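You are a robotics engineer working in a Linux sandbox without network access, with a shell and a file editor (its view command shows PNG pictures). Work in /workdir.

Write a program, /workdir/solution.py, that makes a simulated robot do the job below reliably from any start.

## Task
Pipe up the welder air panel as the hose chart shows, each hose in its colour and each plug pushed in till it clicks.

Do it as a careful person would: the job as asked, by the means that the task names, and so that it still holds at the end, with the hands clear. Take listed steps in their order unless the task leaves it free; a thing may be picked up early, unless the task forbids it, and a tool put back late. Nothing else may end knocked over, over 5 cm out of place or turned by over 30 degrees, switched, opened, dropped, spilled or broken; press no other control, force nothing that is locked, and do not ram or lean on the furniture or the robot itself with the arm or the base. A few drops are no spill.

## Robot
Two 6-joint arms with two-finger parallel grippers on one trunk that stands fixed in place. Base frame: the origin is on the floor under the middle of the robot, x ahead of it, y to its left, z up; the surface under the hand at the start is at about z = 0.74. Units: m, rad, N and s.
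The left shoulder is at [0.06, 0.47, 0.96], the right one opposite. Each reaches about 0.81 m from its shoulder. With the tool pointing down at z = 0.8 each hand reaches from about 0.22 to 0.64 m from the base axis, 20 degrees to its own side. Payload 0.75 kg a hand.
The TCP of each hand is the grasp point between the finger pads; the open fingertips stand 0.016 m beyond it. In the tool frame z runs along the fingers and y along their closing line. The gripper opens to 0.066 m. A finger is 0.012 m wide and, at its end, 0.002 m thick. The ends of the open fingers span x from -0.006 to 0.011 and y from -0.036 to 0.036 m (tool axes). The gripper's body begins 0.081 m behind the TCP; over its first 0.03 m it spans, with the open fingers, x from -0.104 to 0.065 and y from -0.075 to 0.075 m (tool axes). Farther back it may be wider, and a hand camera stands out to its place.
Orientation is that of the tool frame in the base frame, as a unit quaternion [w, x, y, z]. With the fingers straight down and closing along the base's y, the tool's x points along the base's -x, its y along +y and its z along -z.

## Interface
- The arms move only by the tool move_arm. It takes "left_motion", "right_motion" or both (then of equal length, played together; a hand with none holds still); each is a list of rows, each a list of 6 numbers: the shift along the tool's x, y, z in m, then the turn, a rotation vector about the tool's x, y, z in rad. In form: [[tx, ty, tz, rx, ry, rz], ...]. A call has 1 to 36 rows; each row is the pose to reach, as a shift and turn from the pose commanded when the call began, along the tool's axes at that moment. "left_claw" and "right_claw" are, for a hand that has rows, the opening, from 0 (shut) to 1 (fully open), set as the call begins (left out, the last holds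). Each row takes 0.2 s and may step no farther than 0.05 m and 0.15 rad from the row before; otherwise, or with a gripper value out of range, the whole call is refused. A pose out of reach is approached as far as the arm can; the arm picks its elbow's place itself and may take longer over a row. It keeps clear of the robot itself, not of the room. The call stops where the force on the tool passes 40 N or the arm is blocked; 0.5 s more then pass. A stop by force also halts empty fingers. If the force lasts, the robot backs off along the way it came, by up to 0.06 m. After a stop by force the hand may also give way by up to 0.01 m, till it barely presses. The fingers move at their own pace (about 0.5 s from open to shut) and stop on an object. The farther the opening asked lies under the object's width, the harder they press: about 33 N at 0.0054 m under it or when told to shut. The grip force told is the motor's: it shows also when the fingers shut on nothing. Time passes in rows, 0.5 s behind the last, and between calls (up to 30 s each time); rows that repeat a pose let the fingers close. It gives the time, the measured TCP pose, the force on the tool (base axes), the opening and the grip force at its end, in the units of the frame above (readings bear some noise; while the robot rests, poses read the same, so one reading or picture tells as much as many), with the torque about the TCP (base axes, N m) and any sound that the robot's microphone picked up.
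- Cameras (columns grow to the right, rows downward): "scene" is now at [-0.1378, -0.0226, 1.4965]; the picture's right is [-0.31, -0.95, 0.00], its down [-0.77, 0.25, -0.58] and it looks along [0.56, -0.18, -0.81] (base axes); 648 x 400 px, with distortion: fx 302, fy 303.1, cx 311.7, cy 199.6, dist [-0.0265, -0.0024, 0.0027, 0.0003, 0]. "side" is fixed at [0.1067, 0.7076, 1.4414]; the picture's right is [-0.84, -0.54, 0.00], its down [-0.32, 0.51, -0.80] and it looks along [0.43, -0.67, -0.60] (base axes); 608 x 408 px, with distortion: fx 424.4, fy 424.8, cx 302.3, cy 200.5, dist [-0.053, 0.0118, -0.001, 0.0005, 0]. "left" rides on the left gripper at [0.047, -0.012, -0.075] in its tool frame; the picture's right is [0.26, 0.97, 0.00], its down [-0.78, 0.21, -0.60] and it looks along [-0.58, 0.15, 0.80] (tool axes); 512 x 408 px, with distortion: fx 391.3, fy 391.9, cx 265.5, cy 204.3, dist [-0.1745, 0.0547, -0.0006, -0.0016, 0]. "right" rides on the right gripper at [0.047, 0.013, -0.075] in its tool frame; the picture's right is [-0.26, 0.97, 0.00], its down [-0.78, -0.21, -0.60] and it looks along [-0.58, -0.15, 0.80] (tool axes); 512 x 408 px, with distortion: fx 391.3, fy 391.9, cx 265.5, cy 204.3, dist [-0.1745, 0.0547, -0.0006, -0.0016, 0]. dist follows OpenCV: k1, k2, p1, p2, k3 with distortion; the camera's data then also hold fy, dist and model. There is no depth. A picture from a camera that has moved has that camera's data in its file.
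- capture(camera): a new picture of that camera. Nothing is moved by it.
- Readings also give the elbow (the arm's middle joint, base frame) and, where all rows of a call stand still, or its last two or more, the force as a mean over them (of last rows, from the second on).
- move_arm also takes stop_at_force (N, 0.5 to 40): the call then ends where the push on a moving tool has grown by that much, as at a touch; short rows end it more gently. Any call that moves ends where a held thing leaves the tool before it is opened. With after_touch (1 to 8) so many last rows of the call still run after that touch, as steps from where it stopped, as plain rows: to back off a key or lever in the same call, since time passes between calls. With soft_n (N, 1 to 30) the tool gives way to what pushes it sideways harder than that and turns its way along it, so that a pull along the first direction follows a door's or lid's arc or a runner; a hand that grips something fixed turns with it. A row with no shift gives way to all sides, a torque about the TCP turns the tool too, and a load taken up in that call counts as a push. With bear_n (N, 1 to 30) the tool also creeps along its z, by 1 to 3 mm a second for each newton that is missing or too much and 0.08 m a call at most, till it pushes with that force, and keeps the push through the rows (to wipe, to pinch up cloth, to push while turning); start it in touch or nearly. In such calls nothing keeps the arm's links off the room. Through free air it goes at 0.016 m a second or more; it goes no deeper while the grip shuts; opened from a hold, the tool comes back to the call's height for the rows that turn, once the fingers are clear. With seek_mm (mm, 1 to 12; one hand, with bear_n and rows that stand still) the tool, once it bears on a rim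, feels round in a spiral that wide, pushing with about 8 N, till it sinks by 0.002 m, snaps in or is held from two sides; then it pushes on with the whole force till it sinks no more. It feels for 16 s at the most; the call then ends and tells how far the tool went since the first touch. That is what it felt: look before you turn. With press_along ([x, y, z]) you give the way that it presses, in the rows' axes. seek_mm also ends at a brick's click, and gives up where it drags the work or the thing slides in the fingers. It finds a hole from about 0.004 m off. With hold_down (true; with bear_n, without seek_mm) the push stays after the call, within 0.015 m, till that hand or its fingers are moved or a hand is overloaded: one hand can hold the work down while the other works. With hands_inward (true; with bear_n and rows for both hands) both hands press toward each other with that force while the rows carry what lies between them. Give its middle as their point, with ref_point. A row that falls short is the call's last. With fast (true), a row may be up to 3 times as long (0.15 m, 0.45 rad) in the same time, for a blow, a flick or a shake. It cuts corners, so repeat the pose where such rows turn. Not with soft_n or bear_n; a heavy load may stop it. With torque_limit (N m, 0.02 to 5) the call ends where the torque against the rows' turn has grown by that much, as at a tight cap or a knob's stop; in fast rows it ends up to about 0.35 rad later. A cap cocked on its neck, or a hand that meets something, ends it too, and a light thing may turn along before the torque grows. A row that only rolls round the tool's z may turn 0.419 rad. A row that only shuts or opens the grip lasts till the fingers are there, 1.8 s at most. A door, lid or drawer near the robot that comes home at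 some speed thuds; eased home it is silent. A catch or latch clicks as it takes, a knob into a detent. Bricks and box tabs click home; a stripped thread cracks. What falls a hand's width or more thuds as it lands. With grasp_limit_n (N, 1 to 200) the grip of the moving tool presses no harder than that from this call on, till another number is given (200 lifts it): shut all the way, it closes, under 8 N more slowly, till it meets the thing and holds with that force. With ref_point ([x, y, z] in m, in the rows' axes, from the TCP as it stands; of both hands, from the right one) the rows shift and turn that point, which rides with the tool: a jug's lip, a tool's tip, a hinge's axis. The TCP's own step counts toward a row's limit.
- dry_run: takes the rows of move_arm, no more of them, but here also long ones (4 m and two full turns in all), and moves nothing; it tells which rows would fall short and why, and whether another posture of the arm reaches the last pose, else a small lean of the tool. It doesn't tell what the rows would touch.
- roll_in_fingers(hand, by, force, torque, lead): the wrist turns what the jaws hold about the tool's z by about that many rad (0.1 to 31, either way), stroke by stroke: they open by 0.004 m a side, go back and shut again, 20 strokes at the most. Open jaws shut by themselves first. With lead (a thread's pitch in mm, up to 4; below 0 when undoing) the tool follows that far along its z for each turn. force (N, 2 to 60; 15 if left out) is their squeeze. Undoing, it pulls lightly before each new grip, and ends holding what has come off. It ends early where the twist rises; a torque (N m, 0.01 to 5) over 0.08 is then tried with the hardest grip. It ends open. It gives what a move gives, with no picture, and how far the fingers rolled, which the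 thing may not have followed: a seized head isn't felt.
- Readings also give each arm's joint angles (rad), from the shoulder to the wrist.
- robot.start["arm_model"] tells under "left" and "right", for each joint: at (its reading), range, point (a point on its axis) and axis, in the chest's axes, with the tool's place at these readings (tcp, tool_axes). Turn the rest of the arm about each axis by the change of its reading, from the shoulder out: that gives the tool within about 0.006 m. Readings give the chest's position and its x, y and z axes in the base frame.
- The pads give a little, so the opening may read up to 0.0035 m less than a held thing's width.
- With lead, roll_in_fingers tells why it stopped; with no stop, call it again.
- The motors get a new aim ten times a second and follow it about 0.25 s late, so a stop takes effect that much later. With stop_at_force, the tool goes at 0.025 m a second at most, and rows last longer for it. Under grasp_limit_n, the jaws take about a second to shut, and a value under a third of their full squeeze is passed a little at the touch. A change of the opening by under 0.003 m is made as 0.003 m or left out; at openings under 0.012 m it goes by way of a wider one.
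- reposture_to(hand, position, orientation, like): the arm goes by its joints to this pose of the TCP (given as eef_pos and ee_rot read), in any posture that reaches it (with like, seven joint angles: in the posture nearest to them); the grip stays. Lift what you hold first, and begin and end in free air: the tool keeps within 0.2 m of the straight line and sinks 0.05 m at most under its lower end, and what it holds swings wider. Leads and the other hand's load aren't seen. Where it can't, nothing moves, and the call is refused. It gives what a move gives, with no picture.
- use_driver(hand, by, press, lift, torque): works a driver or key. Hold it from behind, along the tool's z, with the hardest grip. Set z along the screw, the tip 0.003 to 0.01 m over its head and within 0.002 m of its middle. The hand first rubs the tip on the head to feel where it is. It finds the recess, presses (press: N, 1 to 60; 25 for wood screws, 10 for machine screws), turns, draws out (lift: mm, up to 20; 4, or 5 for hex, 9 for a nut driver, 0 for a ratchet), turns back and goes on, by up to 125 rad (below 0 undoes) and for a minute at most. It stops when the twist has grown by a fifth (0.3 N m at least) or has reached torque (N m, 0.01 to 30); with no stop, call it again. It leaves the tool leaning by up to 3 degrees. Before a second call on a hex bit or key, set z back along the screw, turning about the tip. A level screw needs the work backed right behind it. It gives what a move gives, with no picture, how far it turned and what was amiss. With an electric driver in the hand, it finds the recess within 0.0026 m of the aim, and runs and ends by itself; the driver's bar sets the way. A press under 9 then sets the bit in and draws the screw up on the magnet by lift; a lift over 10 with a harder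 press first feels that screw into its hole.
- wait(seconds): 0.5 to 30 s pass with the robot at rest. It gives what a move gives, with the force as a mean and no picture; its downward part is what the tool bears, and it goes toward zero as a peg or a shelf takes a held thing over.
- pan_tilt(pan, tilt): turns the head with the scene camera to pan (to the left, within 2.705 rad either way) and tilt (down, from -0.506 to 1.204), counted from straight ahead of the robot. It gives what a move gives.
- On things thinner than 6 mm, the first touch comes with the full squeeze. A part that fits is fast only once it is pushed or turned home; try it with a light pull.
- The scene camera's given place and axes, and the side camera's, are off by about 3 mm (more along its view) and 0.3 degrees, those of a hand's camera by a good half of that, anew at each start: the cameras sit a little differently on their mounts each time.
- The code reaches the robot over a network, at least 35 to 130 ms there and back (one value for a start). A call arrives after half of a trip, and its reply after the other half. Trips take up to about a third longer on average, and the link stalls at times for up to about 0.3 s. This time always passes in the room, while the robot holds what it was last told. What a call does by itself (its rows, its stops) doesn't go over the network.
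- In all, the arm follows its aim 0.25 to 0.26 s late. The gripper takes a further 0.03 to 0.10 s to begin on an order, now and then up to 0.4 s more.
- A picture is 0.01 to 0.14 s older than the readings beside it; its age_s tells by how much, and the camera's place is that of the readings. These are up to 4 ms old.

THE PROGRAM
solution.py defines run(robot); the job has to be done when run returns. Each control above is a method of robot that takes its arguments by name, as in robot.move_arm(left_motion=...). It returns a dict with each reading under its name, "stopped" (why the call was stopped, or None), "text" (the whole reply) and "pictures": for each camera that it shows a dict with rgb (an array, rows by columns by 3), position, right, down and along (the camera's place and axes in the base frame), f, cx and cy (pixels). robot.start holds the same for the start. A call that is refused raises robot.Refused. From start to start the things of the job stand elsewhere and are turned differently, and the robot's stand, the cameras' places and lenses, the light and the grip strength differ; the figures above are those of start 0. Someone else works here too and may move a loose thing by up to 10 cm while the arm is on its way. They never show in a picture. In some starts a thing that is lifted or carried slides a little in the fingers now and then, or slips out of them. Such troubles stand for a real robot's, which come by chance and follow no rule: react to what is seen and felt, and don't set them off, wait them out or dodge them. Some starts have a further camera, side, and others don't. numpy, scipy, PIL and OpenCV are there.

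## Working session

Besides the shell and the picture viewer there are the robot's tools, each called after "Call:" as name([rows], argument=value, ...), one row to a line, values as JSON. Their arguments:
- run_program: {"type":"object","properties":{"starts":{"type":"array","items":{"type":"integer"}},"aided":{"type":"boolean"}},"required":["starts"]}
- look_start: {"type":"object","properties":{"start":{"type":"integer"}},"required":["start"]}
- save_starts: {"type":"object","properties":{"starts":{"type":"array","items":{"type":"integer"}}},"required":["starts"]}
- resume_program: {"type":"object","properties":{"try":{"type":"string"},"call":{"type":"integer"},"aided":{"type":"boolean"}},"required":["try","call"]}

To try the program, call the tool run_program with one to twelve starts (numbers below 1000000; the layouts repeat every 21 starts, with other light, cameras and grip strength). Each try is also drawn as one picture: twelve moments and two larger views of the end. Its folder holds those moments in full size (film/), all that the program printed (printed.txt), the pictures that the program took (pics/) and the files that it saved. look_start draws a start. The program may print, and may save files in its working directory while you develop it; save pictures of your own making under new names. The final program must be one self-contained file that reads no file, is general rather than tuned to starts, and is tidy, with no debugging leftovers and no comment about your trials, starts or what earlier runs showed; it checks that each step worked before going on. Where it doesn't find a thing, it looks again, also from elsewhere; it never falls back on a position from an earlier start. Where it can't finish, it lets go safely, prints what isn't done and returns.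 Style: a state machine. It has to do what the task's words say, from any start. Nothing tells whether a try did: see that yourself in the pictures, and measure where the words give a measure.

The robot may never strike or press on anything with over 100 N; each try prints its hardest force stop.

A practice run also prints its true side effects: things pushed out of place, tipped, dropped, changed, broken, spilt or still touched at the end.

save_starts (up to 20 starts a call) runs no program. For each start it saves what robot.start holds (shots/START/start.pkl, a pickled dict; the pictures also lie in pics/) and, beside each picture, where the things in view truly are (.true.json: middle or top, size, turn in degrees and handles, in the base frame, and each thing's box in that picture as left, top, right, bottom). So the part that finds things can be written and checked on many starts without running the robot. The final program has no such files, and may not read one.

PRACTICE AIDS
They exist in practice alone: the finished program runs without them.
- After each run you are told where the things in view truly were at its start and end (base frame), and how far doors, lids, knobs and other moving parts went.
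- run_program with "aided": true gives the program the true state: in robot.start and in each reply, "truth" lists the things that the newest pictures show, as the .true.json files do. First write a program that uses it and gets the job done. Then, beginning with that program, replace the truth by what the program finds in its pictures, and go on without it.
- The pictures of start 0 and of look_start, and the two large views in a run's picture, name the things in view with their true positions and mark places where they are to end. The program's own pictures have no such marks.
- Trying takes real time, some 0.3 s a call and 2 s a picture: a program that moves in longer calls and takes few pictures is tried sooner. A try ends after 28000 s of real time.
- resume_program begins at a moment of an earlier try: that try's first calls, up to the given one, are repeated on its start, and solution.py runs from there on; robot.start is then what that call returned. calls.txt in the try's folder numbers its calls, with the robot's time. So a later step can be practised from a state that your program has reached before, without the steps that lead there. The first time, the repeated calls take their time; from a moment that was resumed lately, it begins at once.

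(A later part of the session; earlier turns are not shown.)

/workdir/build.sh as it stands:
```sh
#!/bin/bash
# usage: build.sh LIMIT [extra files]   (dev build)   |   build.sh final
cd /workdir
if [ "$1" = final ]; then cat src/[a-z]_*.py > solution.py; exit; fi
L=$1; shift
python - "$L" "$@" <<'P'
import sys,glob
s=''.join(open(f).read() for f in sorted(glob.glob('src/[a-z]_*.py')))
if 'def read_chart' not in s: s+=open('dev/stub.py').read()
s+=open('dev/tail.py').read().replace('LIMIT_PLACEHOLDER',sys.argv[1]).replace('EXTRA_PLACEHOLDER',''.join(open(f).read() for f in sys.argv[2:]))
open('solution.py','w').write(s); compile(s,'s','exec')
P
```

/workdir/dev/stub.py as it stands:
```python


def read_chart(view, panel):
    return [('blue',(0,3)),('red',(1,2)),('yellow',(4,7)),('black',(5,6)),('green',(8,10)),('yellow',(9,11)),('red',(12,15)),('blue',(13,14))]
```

```bash
cd /workdir; cat src/e_job.py | tail -n +301; cat dev/tail.py
```

```text
        for arm, ahead in itertools.product(arms, (-0.12, 0.05)):
            point = place(panel.frame, (ahead, arm.side * 0.53, -PORT_HEIGHT))
            if not self.overlook(point, 0.3, [arm], self.chance.uniform(-0.3, 0.3)):
                continue
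            self.note(self.look())
            if end.fresh:
                return State.CHOOSE
            spots = self.strays()
            if len(spots) and self.pick(plan_fetches(arm, end.colour, spots, panel, self.obstacles())).cost < 30:
                ahead, sideways, _ = panel.local(spots[:, :3]).T
                self.haul = np.maximum([ahead.min() + 0.24, 0.58 - np.abs(sideways).max()], 0) * [-1, arm.side]
                return State.APPROACH
        raise Trouble("the plug was not found")

    def peer(self):
        """Takes a further look at a plug that is hard to get at, to see how the hoses around it run."""
        end, before = self.end, self.end.plug
        self.glance(before.at(-0.06))
        if end.plug.score < before.score:
            end.plug = before
        return State.CHOOSE if end.seated else State.PLAN

    def plan(self):
        """Picks the way to take the plug, or its hose if that is to be laid elsewhere."""
        end, step, obstacles = self.end, self.step, np.vstack([self.obstacles(), self.strands()])
        if step is None or step.port is not None:
            grasps = plan_grasps(self.arms, end.plug, self.panel, end.port, obstacles, end.restless)
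        else:
            grasps = plan_leashes(step.arm, end.plug, trace_hose(self.views, end.plug, 0.11), obstacles)
        way = self.pick(grasps)
        if way.cost > 9 and end.looks < 2:
            return State.PEER
        if end.partner.seated and not end.tried and way.cost > 13 + 4 * (end.restarts - end.snags):
            return State.RECALL
        if way.cost == np.inf or not end.partner.seated and way.cost > 15 + 3 * end.setbacks:
            raise Trouble("there is no room for the fingers")
        return State.APPROACH

    def approach(self):
        """Brings the hand close and measures the plug from there."""
        end, way = self.end, self.way
        self.use(way.arm)
        arm, near = way.arm, backed(way.pose(), 0.04)
        high = raised(arm, backed(near, 0.03), near[2, 3] + 0.075, way.branch)
        if arm.astray or arm.branch != way.branch or np.linalg.norm((arm.tool - near)[:2, 3]) > 0.15:
            self.reach(raised(arm, high, high[2, 3] + 0.03, way.branch), way.branch)
        arm.travel([high, backed(near, 0.02), near], opening=way.opening + 12 * MM * (not way.leash))
        before, view = end.plug, self.look()
        self.note(view, [end.colour])
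        if end.seated:
            return State.RELEASE
        gone = end.plug is before and not (way.leash or end.tried)
        shift = np.inf if gone else np.linalg.norm(end.plug.seam - before.seam)
        if shift > (25 if end.restless else 8) * MM or end.plug.axis @ before.axis < 0.97:
            end.restless, end.fresh = end.partner.seated, shift < 25 * MM
            end.set_back()
            arm.travel([high])
            return State.CHOOSE
        self.way = way._replace(target=centred(view, way.target, (6 if self.step else 20) * MM) if way.leash else end.plug)
        return State.GRASP

    def grasp(self):
        """Goes down along the fingers and closes them on the plug's sleeve, or on its hose."""
        arm, way, goal = self.arm, self.way, self.way.pose()
        self.views, arm.clicked, self.end.clicked = [], False, False
        for end in self.ends:
            end.fresh, end.looks = False, 0
        self.end.attempts.append(way.target.at(GRIP_STATION))
        coming, touching = way.way_in()
        arm.travel(coming, step=0.016, opening=way.opening)
        arm.feel(touching)
        if (goal - arm.tool)[:3, 3] @ goal[:3, 2] > 7 * MM:
            raise Trouble("the fingers were held up")
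        arm.grip(0)
        if not (MM < arm.gap < 7.5 * MM if way.leash else abs(arm.gap - GRIP_GAP) < 0.8 * MM):
            raise Trouble(f"the fingers closed to {arm.gap / MM:.1f} mm")
        held = way.target.moved(np.linalg.inv(goal if way.on_bench else arm.tool))
        axis = unit(held.axis * [1, 0, 1])
        arm.held = Plug(held.colour, held.at(GRIP_STATION) * [1, 0, 1] + (way.leash - GRIP_STATION) * axis, axis)
        self.roll, self.misses = way.roll, 0
        if way.leash:
            return State.RELAY if self.step else State.DRAG
        if self.end.recalled:
            return State.UNPLUG
        depth = self.panel.depth(way.target, self.end.port)
        if depth > 6 * MM:
            arm.move([shifted(arm.tool, 1.5 * MM * self.panel.inward)])
            return State.INSERT
        return State.ALIGN if depth > 0 else State.CARRY

    def carry(self):
        """Draws the plug clear, lifts it over the hoses and brings it in front of its port."""
        arm, end, panel = self.arm, self.end, self.panel
        cost, self.roll = plan_insertion(arm, arm.branch, arm.held, panel, end.port, self.obstacles())
        if cost > 12 + 3 * end.setbacks:
            return State.SET_DOWN
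        clear, ready = self.drawn_back(), self.glide_pose(-0.028)
        over = shifted(ready, (CARRY_Z - panel.middle[2]) * UP - 0.012 * panel.inward)
        if self.step is not None:
            end.partner.plug = self.step.landing
        arm.travel([clear, shifted(clear, (CARRY_Z - place(clear, arm.held.seam)[2]) * UP), over, ready], step=0.024)
        self.check_hold()
        return State.ALIGN

    def align(self):
        """Runs the plug's tip up to the hole, steered by a picture that shows both."""
        self.arm.travel([self.glide_pose(-0.032), self.glide_pose(-0.018)], step=0.012)
        for depth in (-13, -9):
            self.creep(depth * MM)
        self.check_hold()
        for depth in (-6, -3.5, -1):
            self.creep(depth * MM)
        return State.INSERT

    def insert(self):
        """Feels the tip into the hole, in short steps and with little force."""
        self.entered.add(self.end.port)
        self.end.tried, self.lead = True, self.arm.lead
        origin, depth, force = self.mouth_pose(), self.tip_error()[0], 0
        while depth < 6.5 * MM and force <= (6 if depth < 3 * MM else 12):
            self.press(origin, depth + 3 * MM, force)
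            before, depth = depth, self.tip_error()[0]
            force += 3 * (depth - before < 2 * MM)
        if self.arm.clicked:
            return State.RELEASE
        if depth >= 6.5 * MM:
            return State.PUSH
        if self.misses + 1 == len(self.AIMS):
            raise Trouble("the plug did not find its hole")
        self.misses += 1
        self.arm.move([self.arm.tool])
        return State.ALIGN

    def push(self):
        """Pushes the plug home, harder each time, until it clicks.

        One that gives no click is not latched, however deep it looks: it is taken anew, and in the end set in afresh.
        """
        arm, end, origin = self.arm, self.end, self.mouth_pose()
        for force in self.PUSHES[end.pushes > 0]:
            self.press(origin, SEATED_DEPTH - 2 * MM, force, pulse=True)
            if arm.clicked:
                return State.RELEASE
        end.plug, end.pushes = self.panel.seated(end.colour, end.port), end.pushes + 1
        end.recalled = end.pushes % 3 == 0
        end.set_back()
        return State.RELEASE

    def release(self):
        """Stops pushing and lets go."""
        self.arm.move([self.arm.tool])
        self.let_go()
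        return State.CHOOSE

    def recall(self):
        """Gives up a second plug that cannot be got at: the first is to come out, so that the hose is laid anew."""
        end, first = self.end, self.end.partner
        end.set_back()
        end.snags, end.restarts, end.restless = 0, end.restarts + 1, False
        if end.waiting and first.setbacks < PATIENCE // 2:
            end.tangled = True
            first.reopen(0)
            first.clicked, first.recalled = False, True
        return State.CHOOSE

    def unplug(self):
        """Pulls the plug straight out of its port, harder each time."""
        arm, end = self.arm, self.end
        arm.move([shifted(arm.tool, -1.5 * MM * self.panel.inward)])
        origin, self.lead, end.recalled = arm.tool, arm.lead, False
        for force in self.PULLS:
            self.press(origin, -4 * MM, -force)
            if self.tip_error()[0] < SEATED_DEPTH - 8 * MM:
                break
        else:
            raise Trouble("the plug does not come out")
        arm.travel([self.drawn_back()], step=0.012)
        return State.SET_DOWN if end.partner.tangled else State.ALIGN

    def relay(self):
        """Lifts the hose clear of the bench and lays it down in its new lane."""
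        arm, end, step = self.arm, self.end, self.step
        path = relay_path(arm, self.panel, step.goal, step.landing)
        for each in (end, end.partner):
            each.relays, each.snags, each.tangled = each.relays + 1, 0, False
        arm.travel(path[:3], step=0.025)
        end.plug, end.partner.plug = step.goal, step.landing
        arm.move(path[3:], step=0.02)
        self.let_go()
        self.step = None
        return State.FIND

    def drag(self):
        """Draws a stray hose outward, clear of the panel's end, and back to where its plugs can be taken."""
        arm, end, panel = self.arm, self.end, self.panel
        back, outward = self.haul[:, None] * [panel.inward, panel.left]
        goal, lifted = self.carried.moved(pose(position=back + outward)), shifted(arm.tool, 0.02 * UP)
        for each in (end, end.partner):
            each.plug, each.lost = lying(panel, end.colour, -0.1, arm.side * 0.48), True
        end.set_back()
        arm.move([lifted, shifted(lifted, outward)] + [holding(laying(arm, goal), goal, lift) for lift in (0.02, 3 * MM)], step=0.02)
        self.let_go()
        return State.FIND

    def set_down(self):
        """Lays the held plug on the bench: on a free place if its hose was begun, else in the lane that it came from."""
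        arm, end, panel = self.arm, self.end, self.panel
        end.set_back()
        if end.partner.seated or panel.depth(self.way.target, end.port) > 0:
            end.plug = plan_rest(arm, end, panel, self.arms, self.others(), self.obstacles(), self.chance)
        else:
            forward = max(-0.1 - panel.local(self.way.target.seam)[0], 0)
            end.plug = self.way.target.moved(pose(position=forward * panel.inward))
        clear, goal = self.drawn_back(), holding(arm.held, end.plug, 3 * MM)
        overhead = [shifted(tool, max(CARRY_Z - tool[2, 3], 0) * UP) for tool in (clear, goal)]
        arm.move([clear, *overhead, goal], step=0.02)
        end.tried = False
        self.let_go()
        return State.CHOOSE

    def recover(self):
        """After a setback: lays down what is still held, unless it sticks in its port, and clears the hand."""
        arm, end = self.arm, self.end
        if arm.held is not None and not arm.clicked:
            end.plug = self.carried
            if arm.gap > 2 * MM and not 4.5 * MM < self.panel.depth(end.plug, end.port) < SEATED_DEPTH + 8 * MM:
                with contextlib.suppress(Trouble, self.robot.Refused):
                    return self.set_down()
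        if end is not None:
            end.set_back()
            end.fresh = False
        if arm.held is not None or arm.tool[2, 3] < 0.86:
            self.let_go()
        return State.CHOOSE

    def inspect(self):
        """Looks along the ports; where one is empty or its plug is not home, that end is taken up again."""
        for ports in np.split(np.arange(len(self.panel.ports)), 4)[::self.arm.side]:
            doubts = [end for end in self.ends if end.seated and end.port in ports and end.doubts < 2]
            for yaw in (0, 0.3, -0.3):
                if doubts and self.overlook(np.mean([end.plug.seam for end in doubts], axis=0), 0.22, self.arms, yaw):
                    view = self.look()
                    view.open = view.bare
                    plugs = [find_in_port(view, end.colour, self.panel, end.port) for end in doubts]
                    doubts = [end for end, plug in zip(doubts, plugs)
                              if plug is None or self.panel.depth(plug, end.port) < SEATED_DEPTH - 2.6 * MM]
            for end in doubts:
                end.reopen(2)
                end.doubts += 1
                end.set_back()
        self.views = []
        return State.CHOOSE if any(end.waiting for end in self.ends) else State.FINISH

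    def finish(self):
        """Tells what is left undone, and parks the hand."""
        for end in self.ends:
            if not end.seated:
                print(f"Not done: the {end} is not plugged in.")
        if not self.ends:
            print("Not done: no hose is plugged in.")
        if self.arm is not None:
            if self.arm.tool[2, 3] < 0.86 or self.arm.held is not None:
                self.let_go()
            self.reach(park_pose(self.arm), opening=FULL_OPENING)
        return State.DONE


def run(robot):
    Job(robot).run()


# ---- development recorder ----
import pickle as _pk, time as _tm, traceback as _tb
_inner_run = run
_LIMIT = LIMIT_PLACEHOLDER
_REC = None
def _n(v, k=1000, d=1): return '[' + ' '.join('%.*f' % (d, k * x) for x in np.ravel(v)) + ']'
def _show(p): return '%s %s yaw %.0f pitch %.0f s %.2f' % (p.colour, _n(p.seam), np.degrees(np.arctan2(p.axis[1], p.axis[0])), np.degrees(np.arcsin(p.axis[2])), p.score)
class _Rec:
    def __init__(s, robot):
        s._r = robot; s.start = robot.start; s.Refused = robot.Refused; s.log = []; s.clock = 0; s.views = {}; s.truth = []; s.job = None; s.f = None
        s._add('start', {}, robot.start)
    def _add(s, name, kw, r):
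        d = {k: v for k, v in r.items() if k != 'pictures'}
        d['pictures'] = {c: {k: (v if k != 'rgb' else cv2.imencode('.png', v)[1].tobytes()) for k, v in p.items()} for c, p in r.get('pictures', {}).items()}
        s.log.append((name, kw, d)); s.clock = r.get('clock', s.clock)
        if name == 'capture': s.truth = [t for t in r.get('truth', []) if 'plug' in t['name']]
    def __getattr__(s, name):
        f = getattr(s._r, name)
        def g(**kw):
            r = f(**kw); s._add(name, kw, r)
            ex = [l for l in r['text'].split(chr(10)) if not l.startswith(('clock', 'left_', 'right_', 'chest', 'head', 'taken', 'stops so far')) and 'allow a turn' not in l]
            if ex or name != 'move_arm' and kw.get('camera') not in HANDS: print('    #%d' % (len(s.log) - 1), name, kw.get('camera', ''), ' | '.join(ex))
            return r
        return g
def _true(p):
    T = [t for t in _REC.truth if np.linalg.norm(np.array(t['centre']) - p.seam) < 0.02]
    if not T: return ''
    t = min(T, key=lambda t: np.linalg.norm(np.array(t['centre']) - p.seam)); a = heading(np.radians(t['yaw'] + 90), np.radians(90 - t['tilt']))
    return ' TRUE d%s yaw %.0f pitch %.0f' % (_n(p.seam - np.array(t['centre']) + 0.001 * a), (t['yaw'] + 270) % 360 - 180, 90 - t['tilt'])
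def _wrap(cls, name, after=None, before=None):
    f = getattr(cls, name)
    def g(self, *a, **k):
        if before:
            r = before(self, *a, **k)
            if r is not None: return r
        r = f(self, *a, **k)
        if after: after(self, r, *a, **k)
        return r
    setattr(cls, name, g)
def _state(name):
    def b(j):
        _REC.job = j
        if name == 'choose' and (_LIMIT < 16 and sum(e.seated for e in j.ends) >= _LIMIT or _REC.clock > 85 * _LIMIT + 60): return State.FINISH
        p = j.way
        print('%s %s t=%.0f #%d' % (name.upper(), '%s%d' % (j.end.colour, j.end.port) if name != 'choose' and j.end else '', _REC.clock, len(_REC.log) - 1), ('%s b%d tilt %.2f roll %.2f skew %.1f open %.0f cost %.1f at %s%s' % (p.arm.hand[0], p.branch, p.tilt, p.roll, p.skew, p.opening * 1000, p.cost, _loc(p.target if p.leash and j.step is None else j.end.plug), (' leash %.0f' % (p.leash * 1000) if p.leash else '') + (' RECALLED' if j.end.recalled else '') + ('' if j.step is None else ' land %s over %d' % (_loc(j.step.landing), j.step.port is not None and (j.step.landing.seam - j.step.goal.seam)[1] * (j.end.partner.port - j.end.port) > 0)))) if name == 'grasp' else 'roll %.2f' % j.roll if name == 'align' else '')
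    _wrap(Job, name, before=b)
def _loc(p): return '%s/%.0f/%.0f s%.2f' % (_n(_REC.job.panel.local(p.seam) + [0, 0, PORT_HEIGHT], d=0), np.degrees(np.arctan2(p.axis[1], p.axis[0])), np.degrees(np.arcsin(p.axis[2])), p.score)
for _s in State:
    if _s is not State.DONE: _state(_s.name.lower())
def _moved(a, r, goals, **k):
    g = goals[-1]
    print('    move', a.hand[0], _n(g[:3, 3], d=0), 'err', _n((a.tool - g)[:3, 3]), 'F', _n(a.force, 1, 0), 'gap %.1f' % (a.gap * 1000), 'q', _n(a.joints, 1, 2))
_wrap(Arm, 'move', _moved)
def _gave(a, r, force, point): _REC.f = np.linalg.norm(force)
_wrap(Arm, 'give', _gave)
def _slid(a, r, goal, lead, pulse=False):
    if a.held is None: return print('    feel err', _n((a.tool - goal)[:3, 3]), 'z %.1f' % (1000 * a.tool[2, 3]), 'F', _n(a.force, 1, 0))
    print('    push tip', _n(_REC.job.tip_error()), 'F', _n(a.force, 1), 'gap %.1f' % (a.gap * 1000), 'f %s' % ('%.0f' % _REC.f if _REC.f is not None else '-')); _REC.f = None
_wrap(Arm, 'slide', _slid)
def _looked(a, v, hidden=()):
    j = _REC.job; i = len(_REC.log) - 1
    _REC.views[i] = dict(frame=v.frame, tool=v.tool, gap=a.gap, hand=a.hand, panel=a.calibration.state[:4].copy(), state=a.calibration.state.copy(), held=a.held and (a.held.colour, a.held.seam, a.held.axis, a.held.score), seated=[(e.colour, e.port) for e in j.ends if e.seated], end=j.end and (j.end.colour, j.end.port))
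    print('  #%d look rings %s' % (i, [int(r) for r in v.rings]), '' if a.held is None else 'held %s pitch %.1f yaw %.1f s %.2f tip %s%s' % (_n(a.held.at(GRIP_STATION) - GRIP), np.degrees(np.arctan2(a.held.axis[2], -a.held.axis[0]) - j.way.tilt), np.degrees(a.held.axis[1]), a.held.score, _n(j.tip_error()), _true(a.held.moved(v.tool))))
_wrap(Arm, 'look', _looked)
def _noted(j, r, view, colours=None):
    for e in j.ends:
        if e.__dict__.pop('_new', 0): print('      %s%d' % ('*' if e is j.end else ' ', e.port), e.colour, _loc(e.plug), 'SEATED' if e.seated else '', _true(e.plug))
_wrap(Job, 'note', _noted)
_wrap(End, 'see', lambda e, r, p: setattr(e, '_new', 1))
_wrap(Job, 'set_down', lambda j, r: print('    laid', _loc(j.end.plug)))
_wrap(Arm, 'grip', lambda a, r, o: print('    grip gap %.1f' % (a.gap * 1000), 'force', _REC.log[-1][2].get(a.hand + '_gripper_force')))
def _strayed(j, r):
    globals().get('_X', {})['spots'] = r
    if len(r): P = j.panel.local(r[:, :3]); print('      strays', len(r), 'from', _n(P.min(0)[:2], d=0), 'to', _n(P.max(0)[:2], d=0))
_wrap(Job, 'strays', _strayed)
_fip = find_in_port
def find_in_port(view, colour, panel, port):
    p = _fip(view, colour, panel, port)
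    print('      NOTE port %d %s' % (port, colour), 'none' if p is None else 'depth %.1f s%.2f' % (1000 * (panel.depth(p, port) - SEATED_DEPTH), p.score))
    return p
EXTRA_PLACEHOLDER
def run(robot):
    import sys
    global _REC
    _REC = rec = _Rec(robot); t = _tm.time(); out = sys.stdout; sys.stdout = open('trace.txt', 'w'); np.set_printoptions(suppress=True, linewidth=200); err = ''
    try:
        _inner_run(rec)
        rec.capture(camera='scene')
    except Exception:
        print(_tb.format_exc()); err = _tb.format_exc()[-300:]
    finally:
        _pk.dump(rec.log, open('log.pkl', 'wb')); _pk.dump(rec.views, open('views.pkl', 'wb')); sys.stdout.close(); sys.stdout = out
        print('NOT' if not all(e.seated for e in rec.job.ends) else 'ALL', 'seated', sum(e.seated for e in rec.job.ends), 'setbacks', sum(e.setbacks for e in rec.job.ends), 'clock %.0f real %.0f' % (rec.clock, _tm.time() - t), err)
```

```bash
cd /workdir; ./build.sh 28; wc -l solution.py
```

```text
2253 solution.py
```

Call:
run_program(starts=[122,123,124,125,126,127,128,129,130,131,132,133])

```text
start 122: the program ran to its end; ended at 957 s after 712 calls; force stops 9, the hardest at 40 N; side effects: none; picture: runs/028_start122/film.png
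truly, at the start (base frame, m): blue air hose middle [0.38, 0.124, 0.744]; blue hose plug middle [0.477, 0.172, 0.748], turned -65.0 degrees; blue hose plug middle [0.497, 0.129, 0.748], turned -65.0 degrees; red air hose middle [0.342, 0.255, 0.744]; red hose plug middle [0.455, 0.266, 0.748], turned -97.0 degrees; red hose plug middle [0.449, 0.218, 0.748], turned -97.0 degrees; yellow air hose middle [0.29, 0.068, 0.744]; yellow hose plug middle [0.403, 0.078, 0.748], turned -97.0 degrees; yellow hose plug middle [0.397, 0.031, 0.748], turned -97.0 degrees; black air hose middle [0.285, -0.107, 0.744]; black hose plug middle [0.398, -0.121, 0.748], turned -110.0 degrees; black hose plug middle [0.382, -0.166, 0.748], turned -109.0 degrees; green air hose middle [0.395, -0.012, 0.744]; green hose plug middle [0.501, 0.029, 0.748], turned -81.0 degrees; green hose plug middle [0.509, -0.018, 0.748], turned -81.0 degrees; yellow air hose middle [0.322, -0.336, 0.744]
truly, at the end (base frame, m): blue air hose middle [0.443, 0.176, 0.781]; blue hose plug middle [0.539, 0.113, 0.79], turned -90.0 degrees; blue hose plug middle [0.538, 0.25, 0.79], turned -89.0 degrees; red air hose middle [0.431, 0.18, 0.77]; red hose plug middle [0.539, 0.209, 0.79], turned -90.0 degrees; red hose plug middle [0.539, 0.155, 0.79], turned -90.0 degrees; yellow air hose middle [0.434, -0.004, 0.773]; yellow hose plug middle [0.538, 0.071, 0.79], turned -89.0 degrees; yellow hose plug middle [0.538, -0.079, 0.79], turned -91.0 degrees; black air hose middle [0.433, -0.013, 0.777]; black hose plug middle [0.539, -0.037, 0.79], turned -91.0 degrees; black hose plug middle [0.539, 0.017, 0.79], turned -90.0 degrees; green air hose middle [0.437, -0.17, 0.777]; green hose plug middle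 [0.538, -0.217, 0.79], turned -90.0 degrees; green hose plug middle [0.539, -0.122, 0.79], turned -89.0 degrees; yellow air hose middle [0.432, -0.219, 0.773]
ALL seated 16 setbacks 4 clock 957 real 1553

start 123: the program ran to its end; ended at 849 s after 650 calls; force stops 4, the hardest at 40 N; side effects: none; picture: runs/028_start123/film.png
truly, at the start (base frame, m): blue air hose middle [0.325, 0.286, 0.744]; blue hose plug middle [0.436, 0.312, 0.748], turned -89.0 degrees; blue hose plug middle [0.437, 0.264, 0.748], turned -89.0 degrees; red air hose middle [0.295, 0.431, 0.744]; red hose plug middle [0.407, 0.41, 0.748], turned -113.0 degrees; red hose plug middle [0.388, 0.366, 0.748], turned -113.0 degrees; yellow air hose middle [0.315, 0.189, 0.744]; yellow hose plug middle [0.426, 0.211, 0.748], turned -91.0 degrees; yellow hose plug middle [0.425, 0.164, 0.748], turned -91.0 degrees; black air hose middle [0.296, -0.012, 0.744]; black hose plug middle [0.404, 0.023, 0.748], turned -84.0 degrees; black hose plug middle [0.408, -0.025, 0.748], turned -84.0 degrees; green air hose middle [0.386, 0.008, 0.745]; green hose plug middle [0.487, 0.053, 0.748], turned -73.0 degrees; green hose plug middle [0.502, 0.007, 0.748], turned -73.0 degrees; yellow air hose middle [0.289, -0.239, 0.751]
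truly, at the end (base frame, m): blue air hose middle [0.442, 0.332, 0.781]; blue hose plug middle [0.538, 0.263, 0.79], turned -91.0 degrees; blue hose plug middle [0.539, 0.4, 0.79], turned -89.0 degrees; red air hose middle [0.43, 0.331, 0.769]; red hose plug middle [0.539, 0.359, 0.79], turned -90.0 degrees; red hose plug middle [0.538, 0.305, 0.79], turned -90.0 degrees; yellow air hose middle [0.447, 0.145, 0.782]; yellow hose plug middle [0.538, 0.071, 0.79], turned -90.0 degrees; yellow hose plug middle [0.539, 0.22, 0.79], turned -89.0 degrees; black air hose middle [0.43, 0.138, 0.769]; black hose plug middle [0.538, 0.167, 0.79], turned -90.0 degrees; black hose plug middle [0.538, 0.113, 0.79], turned -90.0 degrees; green air hose middle [0.43, -0.011, 0.776]; green hose plug middle [0.539, 0.029, 0.79], turned -90.0 degrees; green hose plug middle [0.537, -0.067, 0.79], turned -89.0 degrees; yellow air hose middle [0.43, -0.068, 0.782]
ALL seated 16 setbacks 2 clock 849 real 1412

start 124: the program ran to its end; ended at 1041 s after 813 calls; force stops 0; side effects: none; picture: runs/028_start124/film.png
truly, at the start (base frame, m): blue air hose middle [0.288, 0.278, 0.744]; blue hose plug middle [0.396, 0.316, 0.748], turned -83.0 degrees; blue hose plug middle [0.401, 0.268, 0.748], turned -83.0 degrees; red air hose middle [0.371, 0.433, 0.744]; red hose plug middle [0.483, 0.414, 0.748], turned -112.0 degrees; red hose plug middle [0.465, 0.37, 0.748], turned -112.0 degrees; yellow air hose middle [0.283, 0.205, 0.744]; yellow hose plug middle [0.395, 0.218, 0.748], turned -96.0 degrees; yellow hose plug middle [0.39, 0.17, 0.748], turned -96.0 degrees; black air hose middle [0.332, -0.041, 0.744]; black hose plug middle [0.424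, 0.022, 0.748], turned -69.0 degrees; black hose plug middle [0.445, -0.022, 0.748], turned -69.0 degrees; green air hose middle [0.38, 0.114, 0.744]; green hose plug middle [0.477, 0.173, 0.748], turned -71.0 degrees; green hose plug middle [0.493, 0.127, 0.748], turned -71.0 degrees; yellow air hose middle [0.37, -0.179, 0.744]
truly, at the end (base frame, m): blue air hose middle [0.442, 0.332, 0.782]; blue hose plug middle [0.538, 0.263, 0.79], turned -91.0 degrees; blue hose plug middle [0.539, 0.401, 0.79], turned -89.0 degrees; red air hose middle [0.431, 0.331, 0.769]; red hose plug middle [0.539, 0.359, 0.79], turned -90.0 degrees; red hose plug middle [0.539, 0.305, 0.79], turned -90.0 degrees; yellow air hose middle [0.446, 0.147, 0.784]; yellow hose plug middle [0.538, 0.071, 0.79], turned -91.0 degrees; yellow hose plug middle [0.539, 0.221, 0.79], turned -89.0 degrees; black air hose middle [0.433, 0.142, 0.775]; black hose plug middle [0.539, 0.167, 0.79], turned 90.0 degrees; black hose plug middle [0.538, 0.113, 0.79], turned 89.0 degrees; green air hose middle [0.437, -0.02, 0.778]; green hose plug middle [0.538, -0.066, 0.79], turned -92.0 degrees; green hose plug middle [0.539, 0.029, 0.79], turned -89.0 degrees; yellow air hose middle [0.431, -0.068, 0.772]
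ALL seated 16 setbacks 9 clock 1040 real 1664

start 125: the program ran to its end; ended at 1061 s after 782 calls; force stops 8, the hardest at 40 N; side effects: none; picture: runs/028_start125/film.png
truly, at the start (base frame, m): blue air hose middle [0.352, 0.183, 0.744]; blue hose plug middle [0.455, 0.227, 0.748], turned -77.0 degrees; blue hose plug middle [0.467, 0.183, 0.748], turned -81.0 degrees; red air hose middle [0.277, 0.243, 0.744]; red hose plug middle [0.369, 0.313, 0.748], turned -64.0 degrees; red hose plug middle [0.386, 0.267, 0.748], turned -64.0 degrees; yellow air hose middle [0.321, 0.11, 0.744]; yellow hose plug middle [0.431, 0.134, 0.748], turned -91.0 degrees; yellow hose plug middle [0.431, 0.086, 0.748], turned -91.0 degrees; black air hose middle [0.306, -0.129, 0.744]; black hose plug middle [0.41, -0.084, 0.748], turned -79.0 degrees; black hose plug middle [0.42, -0.131, 0.748], turned -79.0 degrees; green air hose middle [0.306, -0.005, 0.744]; green hose plug middle [0.415, 0.026, 0.748], turned -86.0 degrees; green hose plug middle [0.418, -0.022, 0.748], turned -86.0 degrees; yellow air hose middle [0.321, -0.277, 0.746]
truly, at the end (base frame, m): blue air hose middle [0.443, 0.234, 0.785]; blue hose plug middle [0.539, 0.301, 0.791], turned 90.0 degrees; blue hose plug middle [0.539, 0.163, 0.79], turned 89.0 degrees; red air hose middle [0.429, 0.231, 0.774]; red hose plug middle [0.539, 0.259, 0.79], turned -90.0 degrees; red hose plug middle [0.539, 0.205, 0.79], turned -90.0 degrees; yellow air hose middle [0.435, 0.045, 0.773]; yellow hose plug middle [0.539, 0.121, 0.79], turned -89.0 degrees; yellow hose plug middle [0.539, -0.029, 0.79], turned -91.0 degrees; black air hose middle [0.434, 0.046, 0.776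]; black hose plug middle [0.539, 0.013, 0.79], turned -90.0 degrees; black hose plug middle [0.539, 0.067, 0.79], turned -91.0 degrees; green air hose middle [0.43, -0.12, 0.773]; green hose plug middle [0.538, -0.071, 0.79], turned -89.0 degrees; green hose plug middle [0.539, -0.167, 0.79], turned -89.0 degrees; yellow air hose middle [0.44, -0.167, 0.785]
ALL seated 16 setbacks 7 clock 1061 real 1822

start 126: the program ran to its end; ended at 2274 s after 1481 calls; force stops 11, the hardest at 40 N; side effects: none; picture: runs/028_start126/film.png
truly, at the start (base frame, m): blue air hose middle [0.273, 0.181, 0.744]; blue hose plug middle [0.351, 0.263, 0.748], turned -56.0 degrees; blue hose plug middle [0.378, 0.223, 0.748], turned -56.0 degrees; red air hose middle [0.315, 0.291, 0.744]; red hose plug middle [0.413, 0.341, 0.748], turned -70.0 degrees; red hose plug middle [0.43, 0.296, 0.748], turned -70.0 degrees; yellow air hose middle [0.285, 0.08, 0.744]; yellow hose plug middle [0.363, 0.162, 0.748], turned -56.0 degrees; yellow hose plug middle [0.39, 0.123, 0.748], turned -56.0 degrees; black air hose middle [0.383, -0.053, 0.744]; black hose plug middle [0.493, -0.024, 0.748], turned -87.0 degrees; black hose plug middle [0.495, -0.072, 0.748], turned -87.0 degrees; green air hose middle [0.356, 0.123, 0.753]; green hose plug middle [0.462, 0.094, 0.748], turned -113.0 degrees; green hose plug middle [0.443, 0.051, 0.748], turned -113.0 degrees; yellow air hose middle [0.395, -0.258, 0.744]
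truly, at the end (base frame, m): blue air hose middle [0.433, 0.284, 0.773]; blue hose plug middle [0.538, 0.351, 0.79], turned -89.0 degrees; blue hose plug middle [0.539, 0.213, 0.79], turned -91.0 degrees; red air hose middle [0.433, 0.282, 0.777]; red hose plug middle [0.539, 0.255, 0.79], turned -91.0 degrees; red hose plug middle [0.538, 0.309, 0.79], turned -89.0 degrees; yellow air hose middle [0.447, 0.095, 0.782]; yellow hose plug middle [0.538, 0.021, 0.79], turned -90.0 degrees; yellow hose plug middle [0.539, 0.171, 0.79], turned -90.0 degrees; black air hose middle [0.43, 0.089, 0.769]; black hose plug middle [0.538, 0.117, 0.79], turned -91.0 degrees; black hose plug middle [0.539, 0.063, 0.79], turned -90.0 degrees; green air hose middle [0.431, -0.079, 0.78]; green hose plug middle [0.539, -0.117, 0.79], turned 91.0 degrees; green hose plug middle [0.538, -0.021, 0.79], turned 91.0 degrees; yellow air hose middle [0.4, -0.117, 0.765]
NOT seated 15 setbacks 56 clock 2274 real 3732

start 127: the program ran to its end; ended at 1068 s after 799 calls; force stops 3, the hardest at 40 N; side effects: none; picture: runs/028_start127/film.png
truly, at the start (base frame, m): blue air hose middle [0.313, 0.268, 0.744]; blue hose plug middle [0.426, 0.26, 0.748], turned -106.0 degrees; blue hose plug middle [0.413, 0.214, 0.748], turned -106.0 degrees; red air hose middle [0.357, 0.376, 0.744]; red hose plug middle [0.463, 0.418, 0.748], turned -81.0 degrees; red hose plug middle [0.47, 0.371, 0.748], turned -81.0 degrees; yellow air hose middle [0.354, 0.138, 0.744]; yellow hose plug middle [0.464, 0.163, 0.748], turned -90.0 degrees; yellow hose plug middle [0.464, 0.115, 0.748], turned -90.0 degrees; black air hose middle [0.312, -0.058, 0.744]; black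 hose plug middle [0.419, -0.021, 0.748], turned -83.0 degrees; black hose plug middle [0.425, -0.068, 0.748], turned -83.0 degrees; green air hose middle [0.346, 0.037, 0.744]; green hose plug middle [0.453, 0.074, 0.748], turned -83.0 degrees; green hose plug middle [0.458, 0.027, 0.748], turned -83.0 degrees; yellow air hose middle [0.296, -0.276, 0.744]
truly, at the end (base frame, m): blue air hose middle [0.442, 0.281, 0.781]; blue hose plug middle [0.539, 0.213, 0.79], turned -90.0 degrees; blue hose plug middle [0.538, 0.351, 0.79], turned -89.0 degrees; red air hose middle [0.43, 0.281, 0.769]; red hose plug middle [0.538, 0.309, 0.79], turned -90.0 degrees; red hose plug middle [0.538, 0.255, 0.79], turned -90.0 degrees; yellow air hose middle [0.447, 0.095, 0.782]; yellow hose plug middle [0.539, 0.021, 0.789], turned -90.0 degrees; yellow hose plug middle [0.538, 0.171, 0.79], turned -89.0 degrees; black air hose middle [0.43, 0.09, 0.768]; black hose plug middle [0.538, 0.117, 0.79], turned -90.0 degrees; black hose plug middle [0.538, 0.063, 0.79], turned -90.0 degrees; green air hose middle [0.43, -0.069, 0.775]; green hose plug middle [0.539, -0.021, 0.79], turned -89.0 degrees; green hose plug middle [0.538, -0.117, 0.79], turned -89.0 degrees; yellow air hose middle [0.44, -0.116, 0.783]
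ALL seated 16 setbacks 7 clock 1067 real 1724

start 128: the program ran to its end; ended at 1415 s after 1058 calls; force stops 2, the hardest at 40 N; side effects: none; picture: runs/028_start128/film.png
truly, at the start (base frame, m): blue air hose middle [0.383, 0.117, 0.744]; blue hose plug middle [0.49, 0.154, 0.748], turned -81.0 degrees; blue hose plug middle [0.497, 0.106, 0.748], turned -81.0 degrees; red air hose middle [0.369, 0.217, 0.744]; red hose plug middle [0.473, 0.261, 0.748], turned -79.0 degrees; red hose plug middle [0.482, 0.214, 0.748], turned -79.0 degrees; yellow air hose middle [0.317, 0.027, 0.744]; yellow hose plug middle [0.415, 0.084, 0.748], turned -72.0 degrees; yellow hose plug middle [0.429, 0.038, 0.748], turned -72.0 degrees; black air hose middle [0.292, -0.138, 0.746]; black hose plug middle [0.405, -0.128, 0.748], turned -95.0 degrees; black hose plug middle [0.401, -0.17, 0.748], turned -95.0 degrees; green air hose middle [0.401, -0.112, 0.744]; green hose plug middle [0.512, -0.089, 0.748], turned -90.0 degrees; green hose plug middle [0.511, -0.137, 0.748], turned -90.0 degrees; yellow air hose middle [0.316, -0.346, 0.744]
truly, at the end (base frame, m): blue air hose middle [0.441, 0.182, 0.789]; blue hose plug middle [0.538, 0.25, 0.79], turned 91.0 degrees; blue hose plug middle [0.538, 0.113, 0.79], turned 89.0 degrees; red air hose middle [0.429, 0.183, 0.777]; red hose plug middle [0.538, 0.155, 0.79], turned 90.0 degrees; red hose plug middle [0.538, 0.209, 0.79], turned 90.0 degrees; yellow air hose middle [0.446, -0.004, 0.785]; yellow hose plug middle [0.539, 0.071, 0.79], turned 92.0 degrees; yellow hose plug middle [0.538, -0.079, 0.79], turned 89.0 degrees; black air hose middle [0.429, -0.01, 0.773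]; black hose plug middle [0.538, 0.017, 0.79], turned -90.0 degrees; black hose plug middle [0.539, -0.037, 0.79], turned -90.0 degrees; green air hose middle [0.438, -0.17, 0.775]; green hose plug middle [0.539, -0.217, 0.79], turned -90.0 degrees; green hose plug middle [0.538, -0.122, 0.79], turned -89.0 degrees; yellow air hose middle [0.441, -0.215, 0.777]
ALL seated 16 setbacks 15 clock 1415 real 2330

start 129: the program ran to its end; ended at 1099 s after 811 calls; force stops 3, the hardest at 40 N; side effects: none; picture: runs/028_start129/film.png
truly, at the start (base frame, m): blue air hose middle [0.35, 0.272, 0.744]; blue hose plug middle [0.462, 0.258, 0.748], turned -109.0 degrees; blue hose plug middle [0.447, 0.213, 0.748], turned -109.0 degrees; red air hose middle [0.386, 0.437, 0.744]; red hose plug middle [0.496, 0.411, 0.748], turned -116.0 degrees; red hose plug middle [0.476, 0.368, 0.748], turned -116.0 degrees; yellow air hose middle [0.304, 0.116, 0.744]; yellow hose plug middle [0.41, 0.156, 0.748], turned -82.0 degrees; yellow hose plug middle [0.416, 0.109, 0.748], turned -82.0 degrees; black air hose middle [0.361, -0.022, 0.747]; black hose plug middle [0.473, -0.021, 0.748], turned -104.0 degrees; black hose plug middle [0.461, -0.068, 0.748], turned -104.0 degrees; green air hose middle [0.38, 0.101, 0.747]; green hose plug middle [0.49, 0.11, 0.748], turned -95.0 degrees; green hose plug middle [0.486, 0.062, 0.748], turned -95.0 degrees; yellow air hose middle [0.3, -0.203, 0.744]
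truly, at the end (base frame, m): blue air hose middle [0.442, 0.284, 0.778]; blue hose plug middle [0.538, 0.213, 0.79], turned -90.0 degrees; blue hose plug middle [0.539, 0.35, 0.79], turned -89.0 degrees; red air hose middle [0.428, 0.274, 0.778]; red hose plug middle [0.538, 0.309, 0.79], turned -90.0 degrees; red hose plug middle [0.538, 0.255, 0.79], turned -90.0 degrees; yellow air hose middle [0.446, 0.096, 0.791]; yellow hose plug middle [0.539, 0.021, 0.79], turned -91.0 degrees; yellow hose plug middle [0.539, 0.17, 0.79], turned -89.0 degrees; black air hose middle [0.433, 0.091, 0.778]; black hose plug middle [0.538, 0.117, 0.789], turned -92.0 degrees; black hose plug middle [0.538, 0.063, 0.79], turned 89.0 degrees; green air hose middle [0.44, -0.076, 0.783]; green hose plug middle [0.538, -0.021, 0.79], turned 91.0 degrees; green hose plug middle [0.538, -0.117, 0.79], turned 90.0 degrees; yellow air hose middle [0.431, -0.117, 0.771]
ALL seated 16 setbacks 9 clock 1098 real 1958

start 130: the program ran to its end; ended at 955 s after 673 calls; force stops 6, the hardest at 40 N; side effects: none; picture: runs/028_start130/film.png
truly, at the start (base frame, m): blue air hose middle [0.329, 0.33, 0.744]; blue hose plug middle [0.435, 0.371, 0.748], turned -81.0 degrees; blue hose plug middle [0.443, 0.323, 0.748], turned -81.0 degrees; red air hose middle [0.343, 0.455, 0.744]; red hose plug middle [0.453, 0.482, 0.748], turned -88.0 degrees; red hose plug middle [0.455, 0.434, 0.748], turned -88.0 degrees; yellow air hose middle [0.288, 0.261, 0.744]; yellow hose plug middle [0.402, 0.265, 0.748], turned -101.0 degrees; yellow hose plug middle [0.392, 0.218, 0.748], turned -100.0 degrees; black air hose middle [0.309, 0.066, 0.744]; black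 hose plug middle [0.419, 0.092, 0.748], turned -89.0 degrees; black hose plug middle [0.42, 0.044, 0.748], turned -89.0 degrees; green air hose middle [0.394, 0.183, 0.745]; green hose plug middle [0.473, 0.263, 0.748], turned -91.0 degrees; green hose plug middle [0.47, 0.214, 0.748], turned -93.0 degrees; yellow air hose middle [0.305, -0.153, 0.744]
truly, at the end (base frame, m): blue air hose middle [0.442, 0.383, 0.781]; blue hose plug middle [0.539, 0.313, 0.79], turned -91.0 degrees; blue hose plug middle [0.539, 0.45, 0.79], turned -89.0 degrees; red air hose middle [0.43, 0.383, 0.77]; red hose plug middle [0.539, 0.409, 0.79], turned -90.0 degrees; red hose plug middle [0.538, 0.355, 0.79], turned -90.0 degrees; yellow air hose middle [0.446, 0.196, 0.788]; yellow hose plug middle [0.538, 0.271, 0.79], turned 90.0 degrees; yellow hose plug middle [0.539, 0.121, 0.79], turned 89.0 degrees; black air hose middle [0.429, 0.191, 0.773]; black hose plug middle [0.538, 0.217, 0.79], turned -90.0 degrees; black hose plug middle [0.539, 0.163, 0.79], turned -90.0 degrees; green air hose middle [0.454, -0.012, 0.77]; green hose plug middle [0.539, 0.079, 0.79], turned -90.0 degrees; green hose plug middle [0.538, -0.017, 0.79], turned -91.0 degrees; yellow air hose middle [0.439, -0.017, 0.782]
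ALL seated 16 setbacks 4 clock 954 real 1554

start 131: the program ran to its end; ended at 1133 s after 832 calls; force stops 7, the hardest at 40 N; side effects: none; picture: runs/028_start131/film.png
truly, at the start (base frame, m): blue air hose middle [0.304, 0.158, 0.744]; blue hose plug middle [0.415, 0.183, 0.748], turned -90.0 degrees; blue hose plug middle [0.415, 0.135, 0.748], turned -90.0 degrees; red air hose middle [0.314, 0.238, 0.744]; red hose plug middle [0.422, 0.275, 0.748], turned -84.0 degrees; red hose plug middle [0.427, 0.227, 0.748], turned -84.0 degrees; yellow air hose middle [0.287, 0.011, 0.744]; yellow hose plug middle [0.388, 0.061, 0.748], turned -76.0 degrees; yellow hose plug middle [0.399, 0.014, 0.748], turned -76.0 degrees; black air hose middle [0.318, -0.149, 0.744]; black hose plug middle [0.43, -0.134, 0.748], turned -95.0 degrees; black hose plug middle [0.426, -0.181, 0.748], turned -95.0 degrees; green air hose middle [0.398, -0.092, 0.744]; green hose plug middle [0.509, -0.067, 0.748], turned -89.0 degrees; green hose plug middle [0.509, -0.115, 0.748], turned -89.0 degrees; yellow air hose middle [0.381, -0.385, 0.748]
truly, at the end (base frame, m): blue air hose middle [0.442, 0.182, 0.78]; blue hose plug middle [0.538, 0.114, 0.79], turned -92.0 degrees; blue hose plug middle [0.539, 0.25, 0.79], turned -89.0 degrees; red air hose middle [0.431, 0.18, 0.77]; red hose plug middle [0.539, 0.209, 0.79], turned -90.0 degrees; red hose plug middle [0.539, 0.155, 0.79], turned -90.0 degrees; yellow air hose middle [0.446, -0.004, 0.785]; yellow hose plug middle [0.537, -0.078, 0.79], turned -92.0 degrees; yellow hose plug middle [0.539, 0.071, 0.79], turned -89.0 degrees; black air hose middle [0.43, -0.009, 0.768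]; black hose plug middle [0.538, 0.017, 0.79], turned -90.0 degrees; black hose plug middle [0.539, -0.037, 0.789], turned -90.0 degrees; green air hose middle [0.43, -0.17, 0.773]; green hose plug middle [0.538, -0.121, 0.789], turned -90.0 degrees; green hose plug middle [0.539, -0.217, 0.79], turned -90.0 degrees; yellow air hose middle [0.439, -0.216, 0.784]
ALL seated 16 setbacks 7 clock 1133 real 1871

start 132: the program ran to its end; ended at 868 s after 694 calls; force stops 6, the hardest at 40 N; side effects: none; picture: runs/028_start132/film.png
truly, at the start (base frame, m): blue air hose middle [0.324, 0.179, 0.744]; blue hose plug middle [0.435, 0.201, 0.748], turned -91.0 degrees; blue hose plug middle [0.435, 0.153, 0.748], turned -91.0 degrees; red air hose middle [0.283, 0.332, 0.744]; red hose plug middle [0.396, 0.32, 0.748], turned -108.0 degrees; red hose plug middle [0.381, 0.275, 0.748], turned -108.0 degrees; yellow air hose middle [0.397, 0.081, 0.744]; yellow hose plug middle [0.508, 0.104, 0.748], turned -91.0 degrees; yellow hose plug middle [0.507, 0.056, 0.748], turned -91.0 degrees; black air hose middle [0.388, -0.097, 0.744]; black hose plug middle [0.501, -0.082, 0.748], turned -95.0 degrees; black hose plug middle [0.497, -0.13, 0.748], turned -95.0 degrees; green air hose middle [0.302, 0.002, 0.744]; green hose plug middle [0.415, 0.002, 0.748], turned -102.0 degrees; green hose plug middle [0.405, -0.045, 0.748], turned -102.0 degrees; yellow air hose middle [0.307, -0.292, 0.747]
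truly, at the end (base frame, m): blue air hose middle [0.443, 0.231, 0.78]; blue hose plug middle [0.539, 0.163, 0.79], turned -91.0 degrees; blue hose plug middle [0.539, 0.301, 0.79], turned -89.0 degrees; red air hose middle [0.431, 0.23, 0.769]; red hose plug middle [0.539, 0.259, 0.79], turned -90.0 degrees; red hose plug middle [0.539, 0.205, 0.79], turned -90.0 degrees; yellow air hose middle [0.435, 0.045, 0.773]; yellow hose plug middle [0.538, 0.121, 0.79], turned -89.0 degrees; yellow hose plug middle [0.539, -0.029, 0.79], turned -91.0 degrees; black air hose middle [0.434, 0.044, 0.776]; black hose plug middle [0.539, 0.013, 0.79], turned -90.0 degrees; black hose plug middle [0.539, 0.067, 0.79], turned -88.0 degrees; green air hose middle [0.43, -0.12, 0.78]; green hose plug middle [0.539, -0.167, 0.79], turned 91.0 degrees; green hose plug middle [0.538, -0.071, 0.79], turned 90.0 degrees; yellow air hose middle [0.431, -0.168, 0.783]
ALL seated 16 setbacks 4 clock 868 real 1469

start 133: the program ran to its end; ended at 1272 s after 905 calls; force stops 2, the hardest at 40 N; side effects: none; picture: runs/028_start133/film.png
truly, at the start (base frame, m): blue air hose middle [0.273, 0.274, 0.744]; blue hose plug middle [0.373, 0.327, 0.748], turned -74.0 degrees; blue hose plug middle [0.386, 0.281, 0.748], turned -74.0 degrees; red air hose middle [0.382, 0.425, 0.744]; red hose plug middle [0.493, 0.401, 0.748], turned -114.0 degrees; red hose plug middle [0.473, 0.357, 0.748], turned -114.0 degrees; yellow air hose middle [0.401, 0.172, 0.744]; yellow hose plug middle [0.512, 0.197, 0.748], turned -90.0 degrees; yellow hose plug middle [0.512, 0.149, 0.748], turned -90.0 degrees; black air hose middle [0.363, -0.006, 0.744]; black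 hose plug middle [0.474, 0.016, 0.748], turned -91.0 degrees; black hose plug middle [0.473, -0.032, 0.748], turned -91.0 degrees; green air hose middle [0.315, 0.095, 0.744]; green hose plug middle [0.423, 0.128, 0.748], turned -85.0 degrees; green hose plug middle [0.427, 0.08, 0.748], turned -85.0 degrees; yellow air hose middle [0.333, -0.206, 0.744]
truly, at the end (base frame, m): blue air hose middle [0.441, 0.332, 0.782]; blue hose plug middle [0.538, 0.263, 0.79], turned -90.0 degrees; blue hose plug middle [0.538, 0.401, 0.79], turned -89.0 degrees; red air hose middle [0.431, 0.33, 0.769]; red hose plug middle [0.539, 0.359, 0.79], turned -90.0 degrees; red hose plug middle [0.539, 0.305, 0.79], turned -90.0 degrees; yellow air hose middle [0.434, 0.146, 0.774]; yellow hose plug middle [0.538, 0.221, 0.79], turned -89.0 degrees; yellow hose plug middle [0.538, 0.071, 0.79], turned -91.0 degrees; black air hose middle [0.428, 0.14, 0.782]; black hose plug middle [0.538, 0.113, 0.79], turned 90.0 degrees; black hose plug middle [0.537, 0.167, 0.79], turned 90.0 degrees; green air hose middle [0.431, -0.018, 0.771]; green hose plug middle [0.539, 0.029, 0.79], turned -90.0 degrees; green hose plug middle [0.538, -0.067, 0.79], turned -90.0 degrees; yellow air hose middle [0.44, -0.065, 0.778]
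ALL seated 16 setbacks 9 clock 1272 real 2059
```

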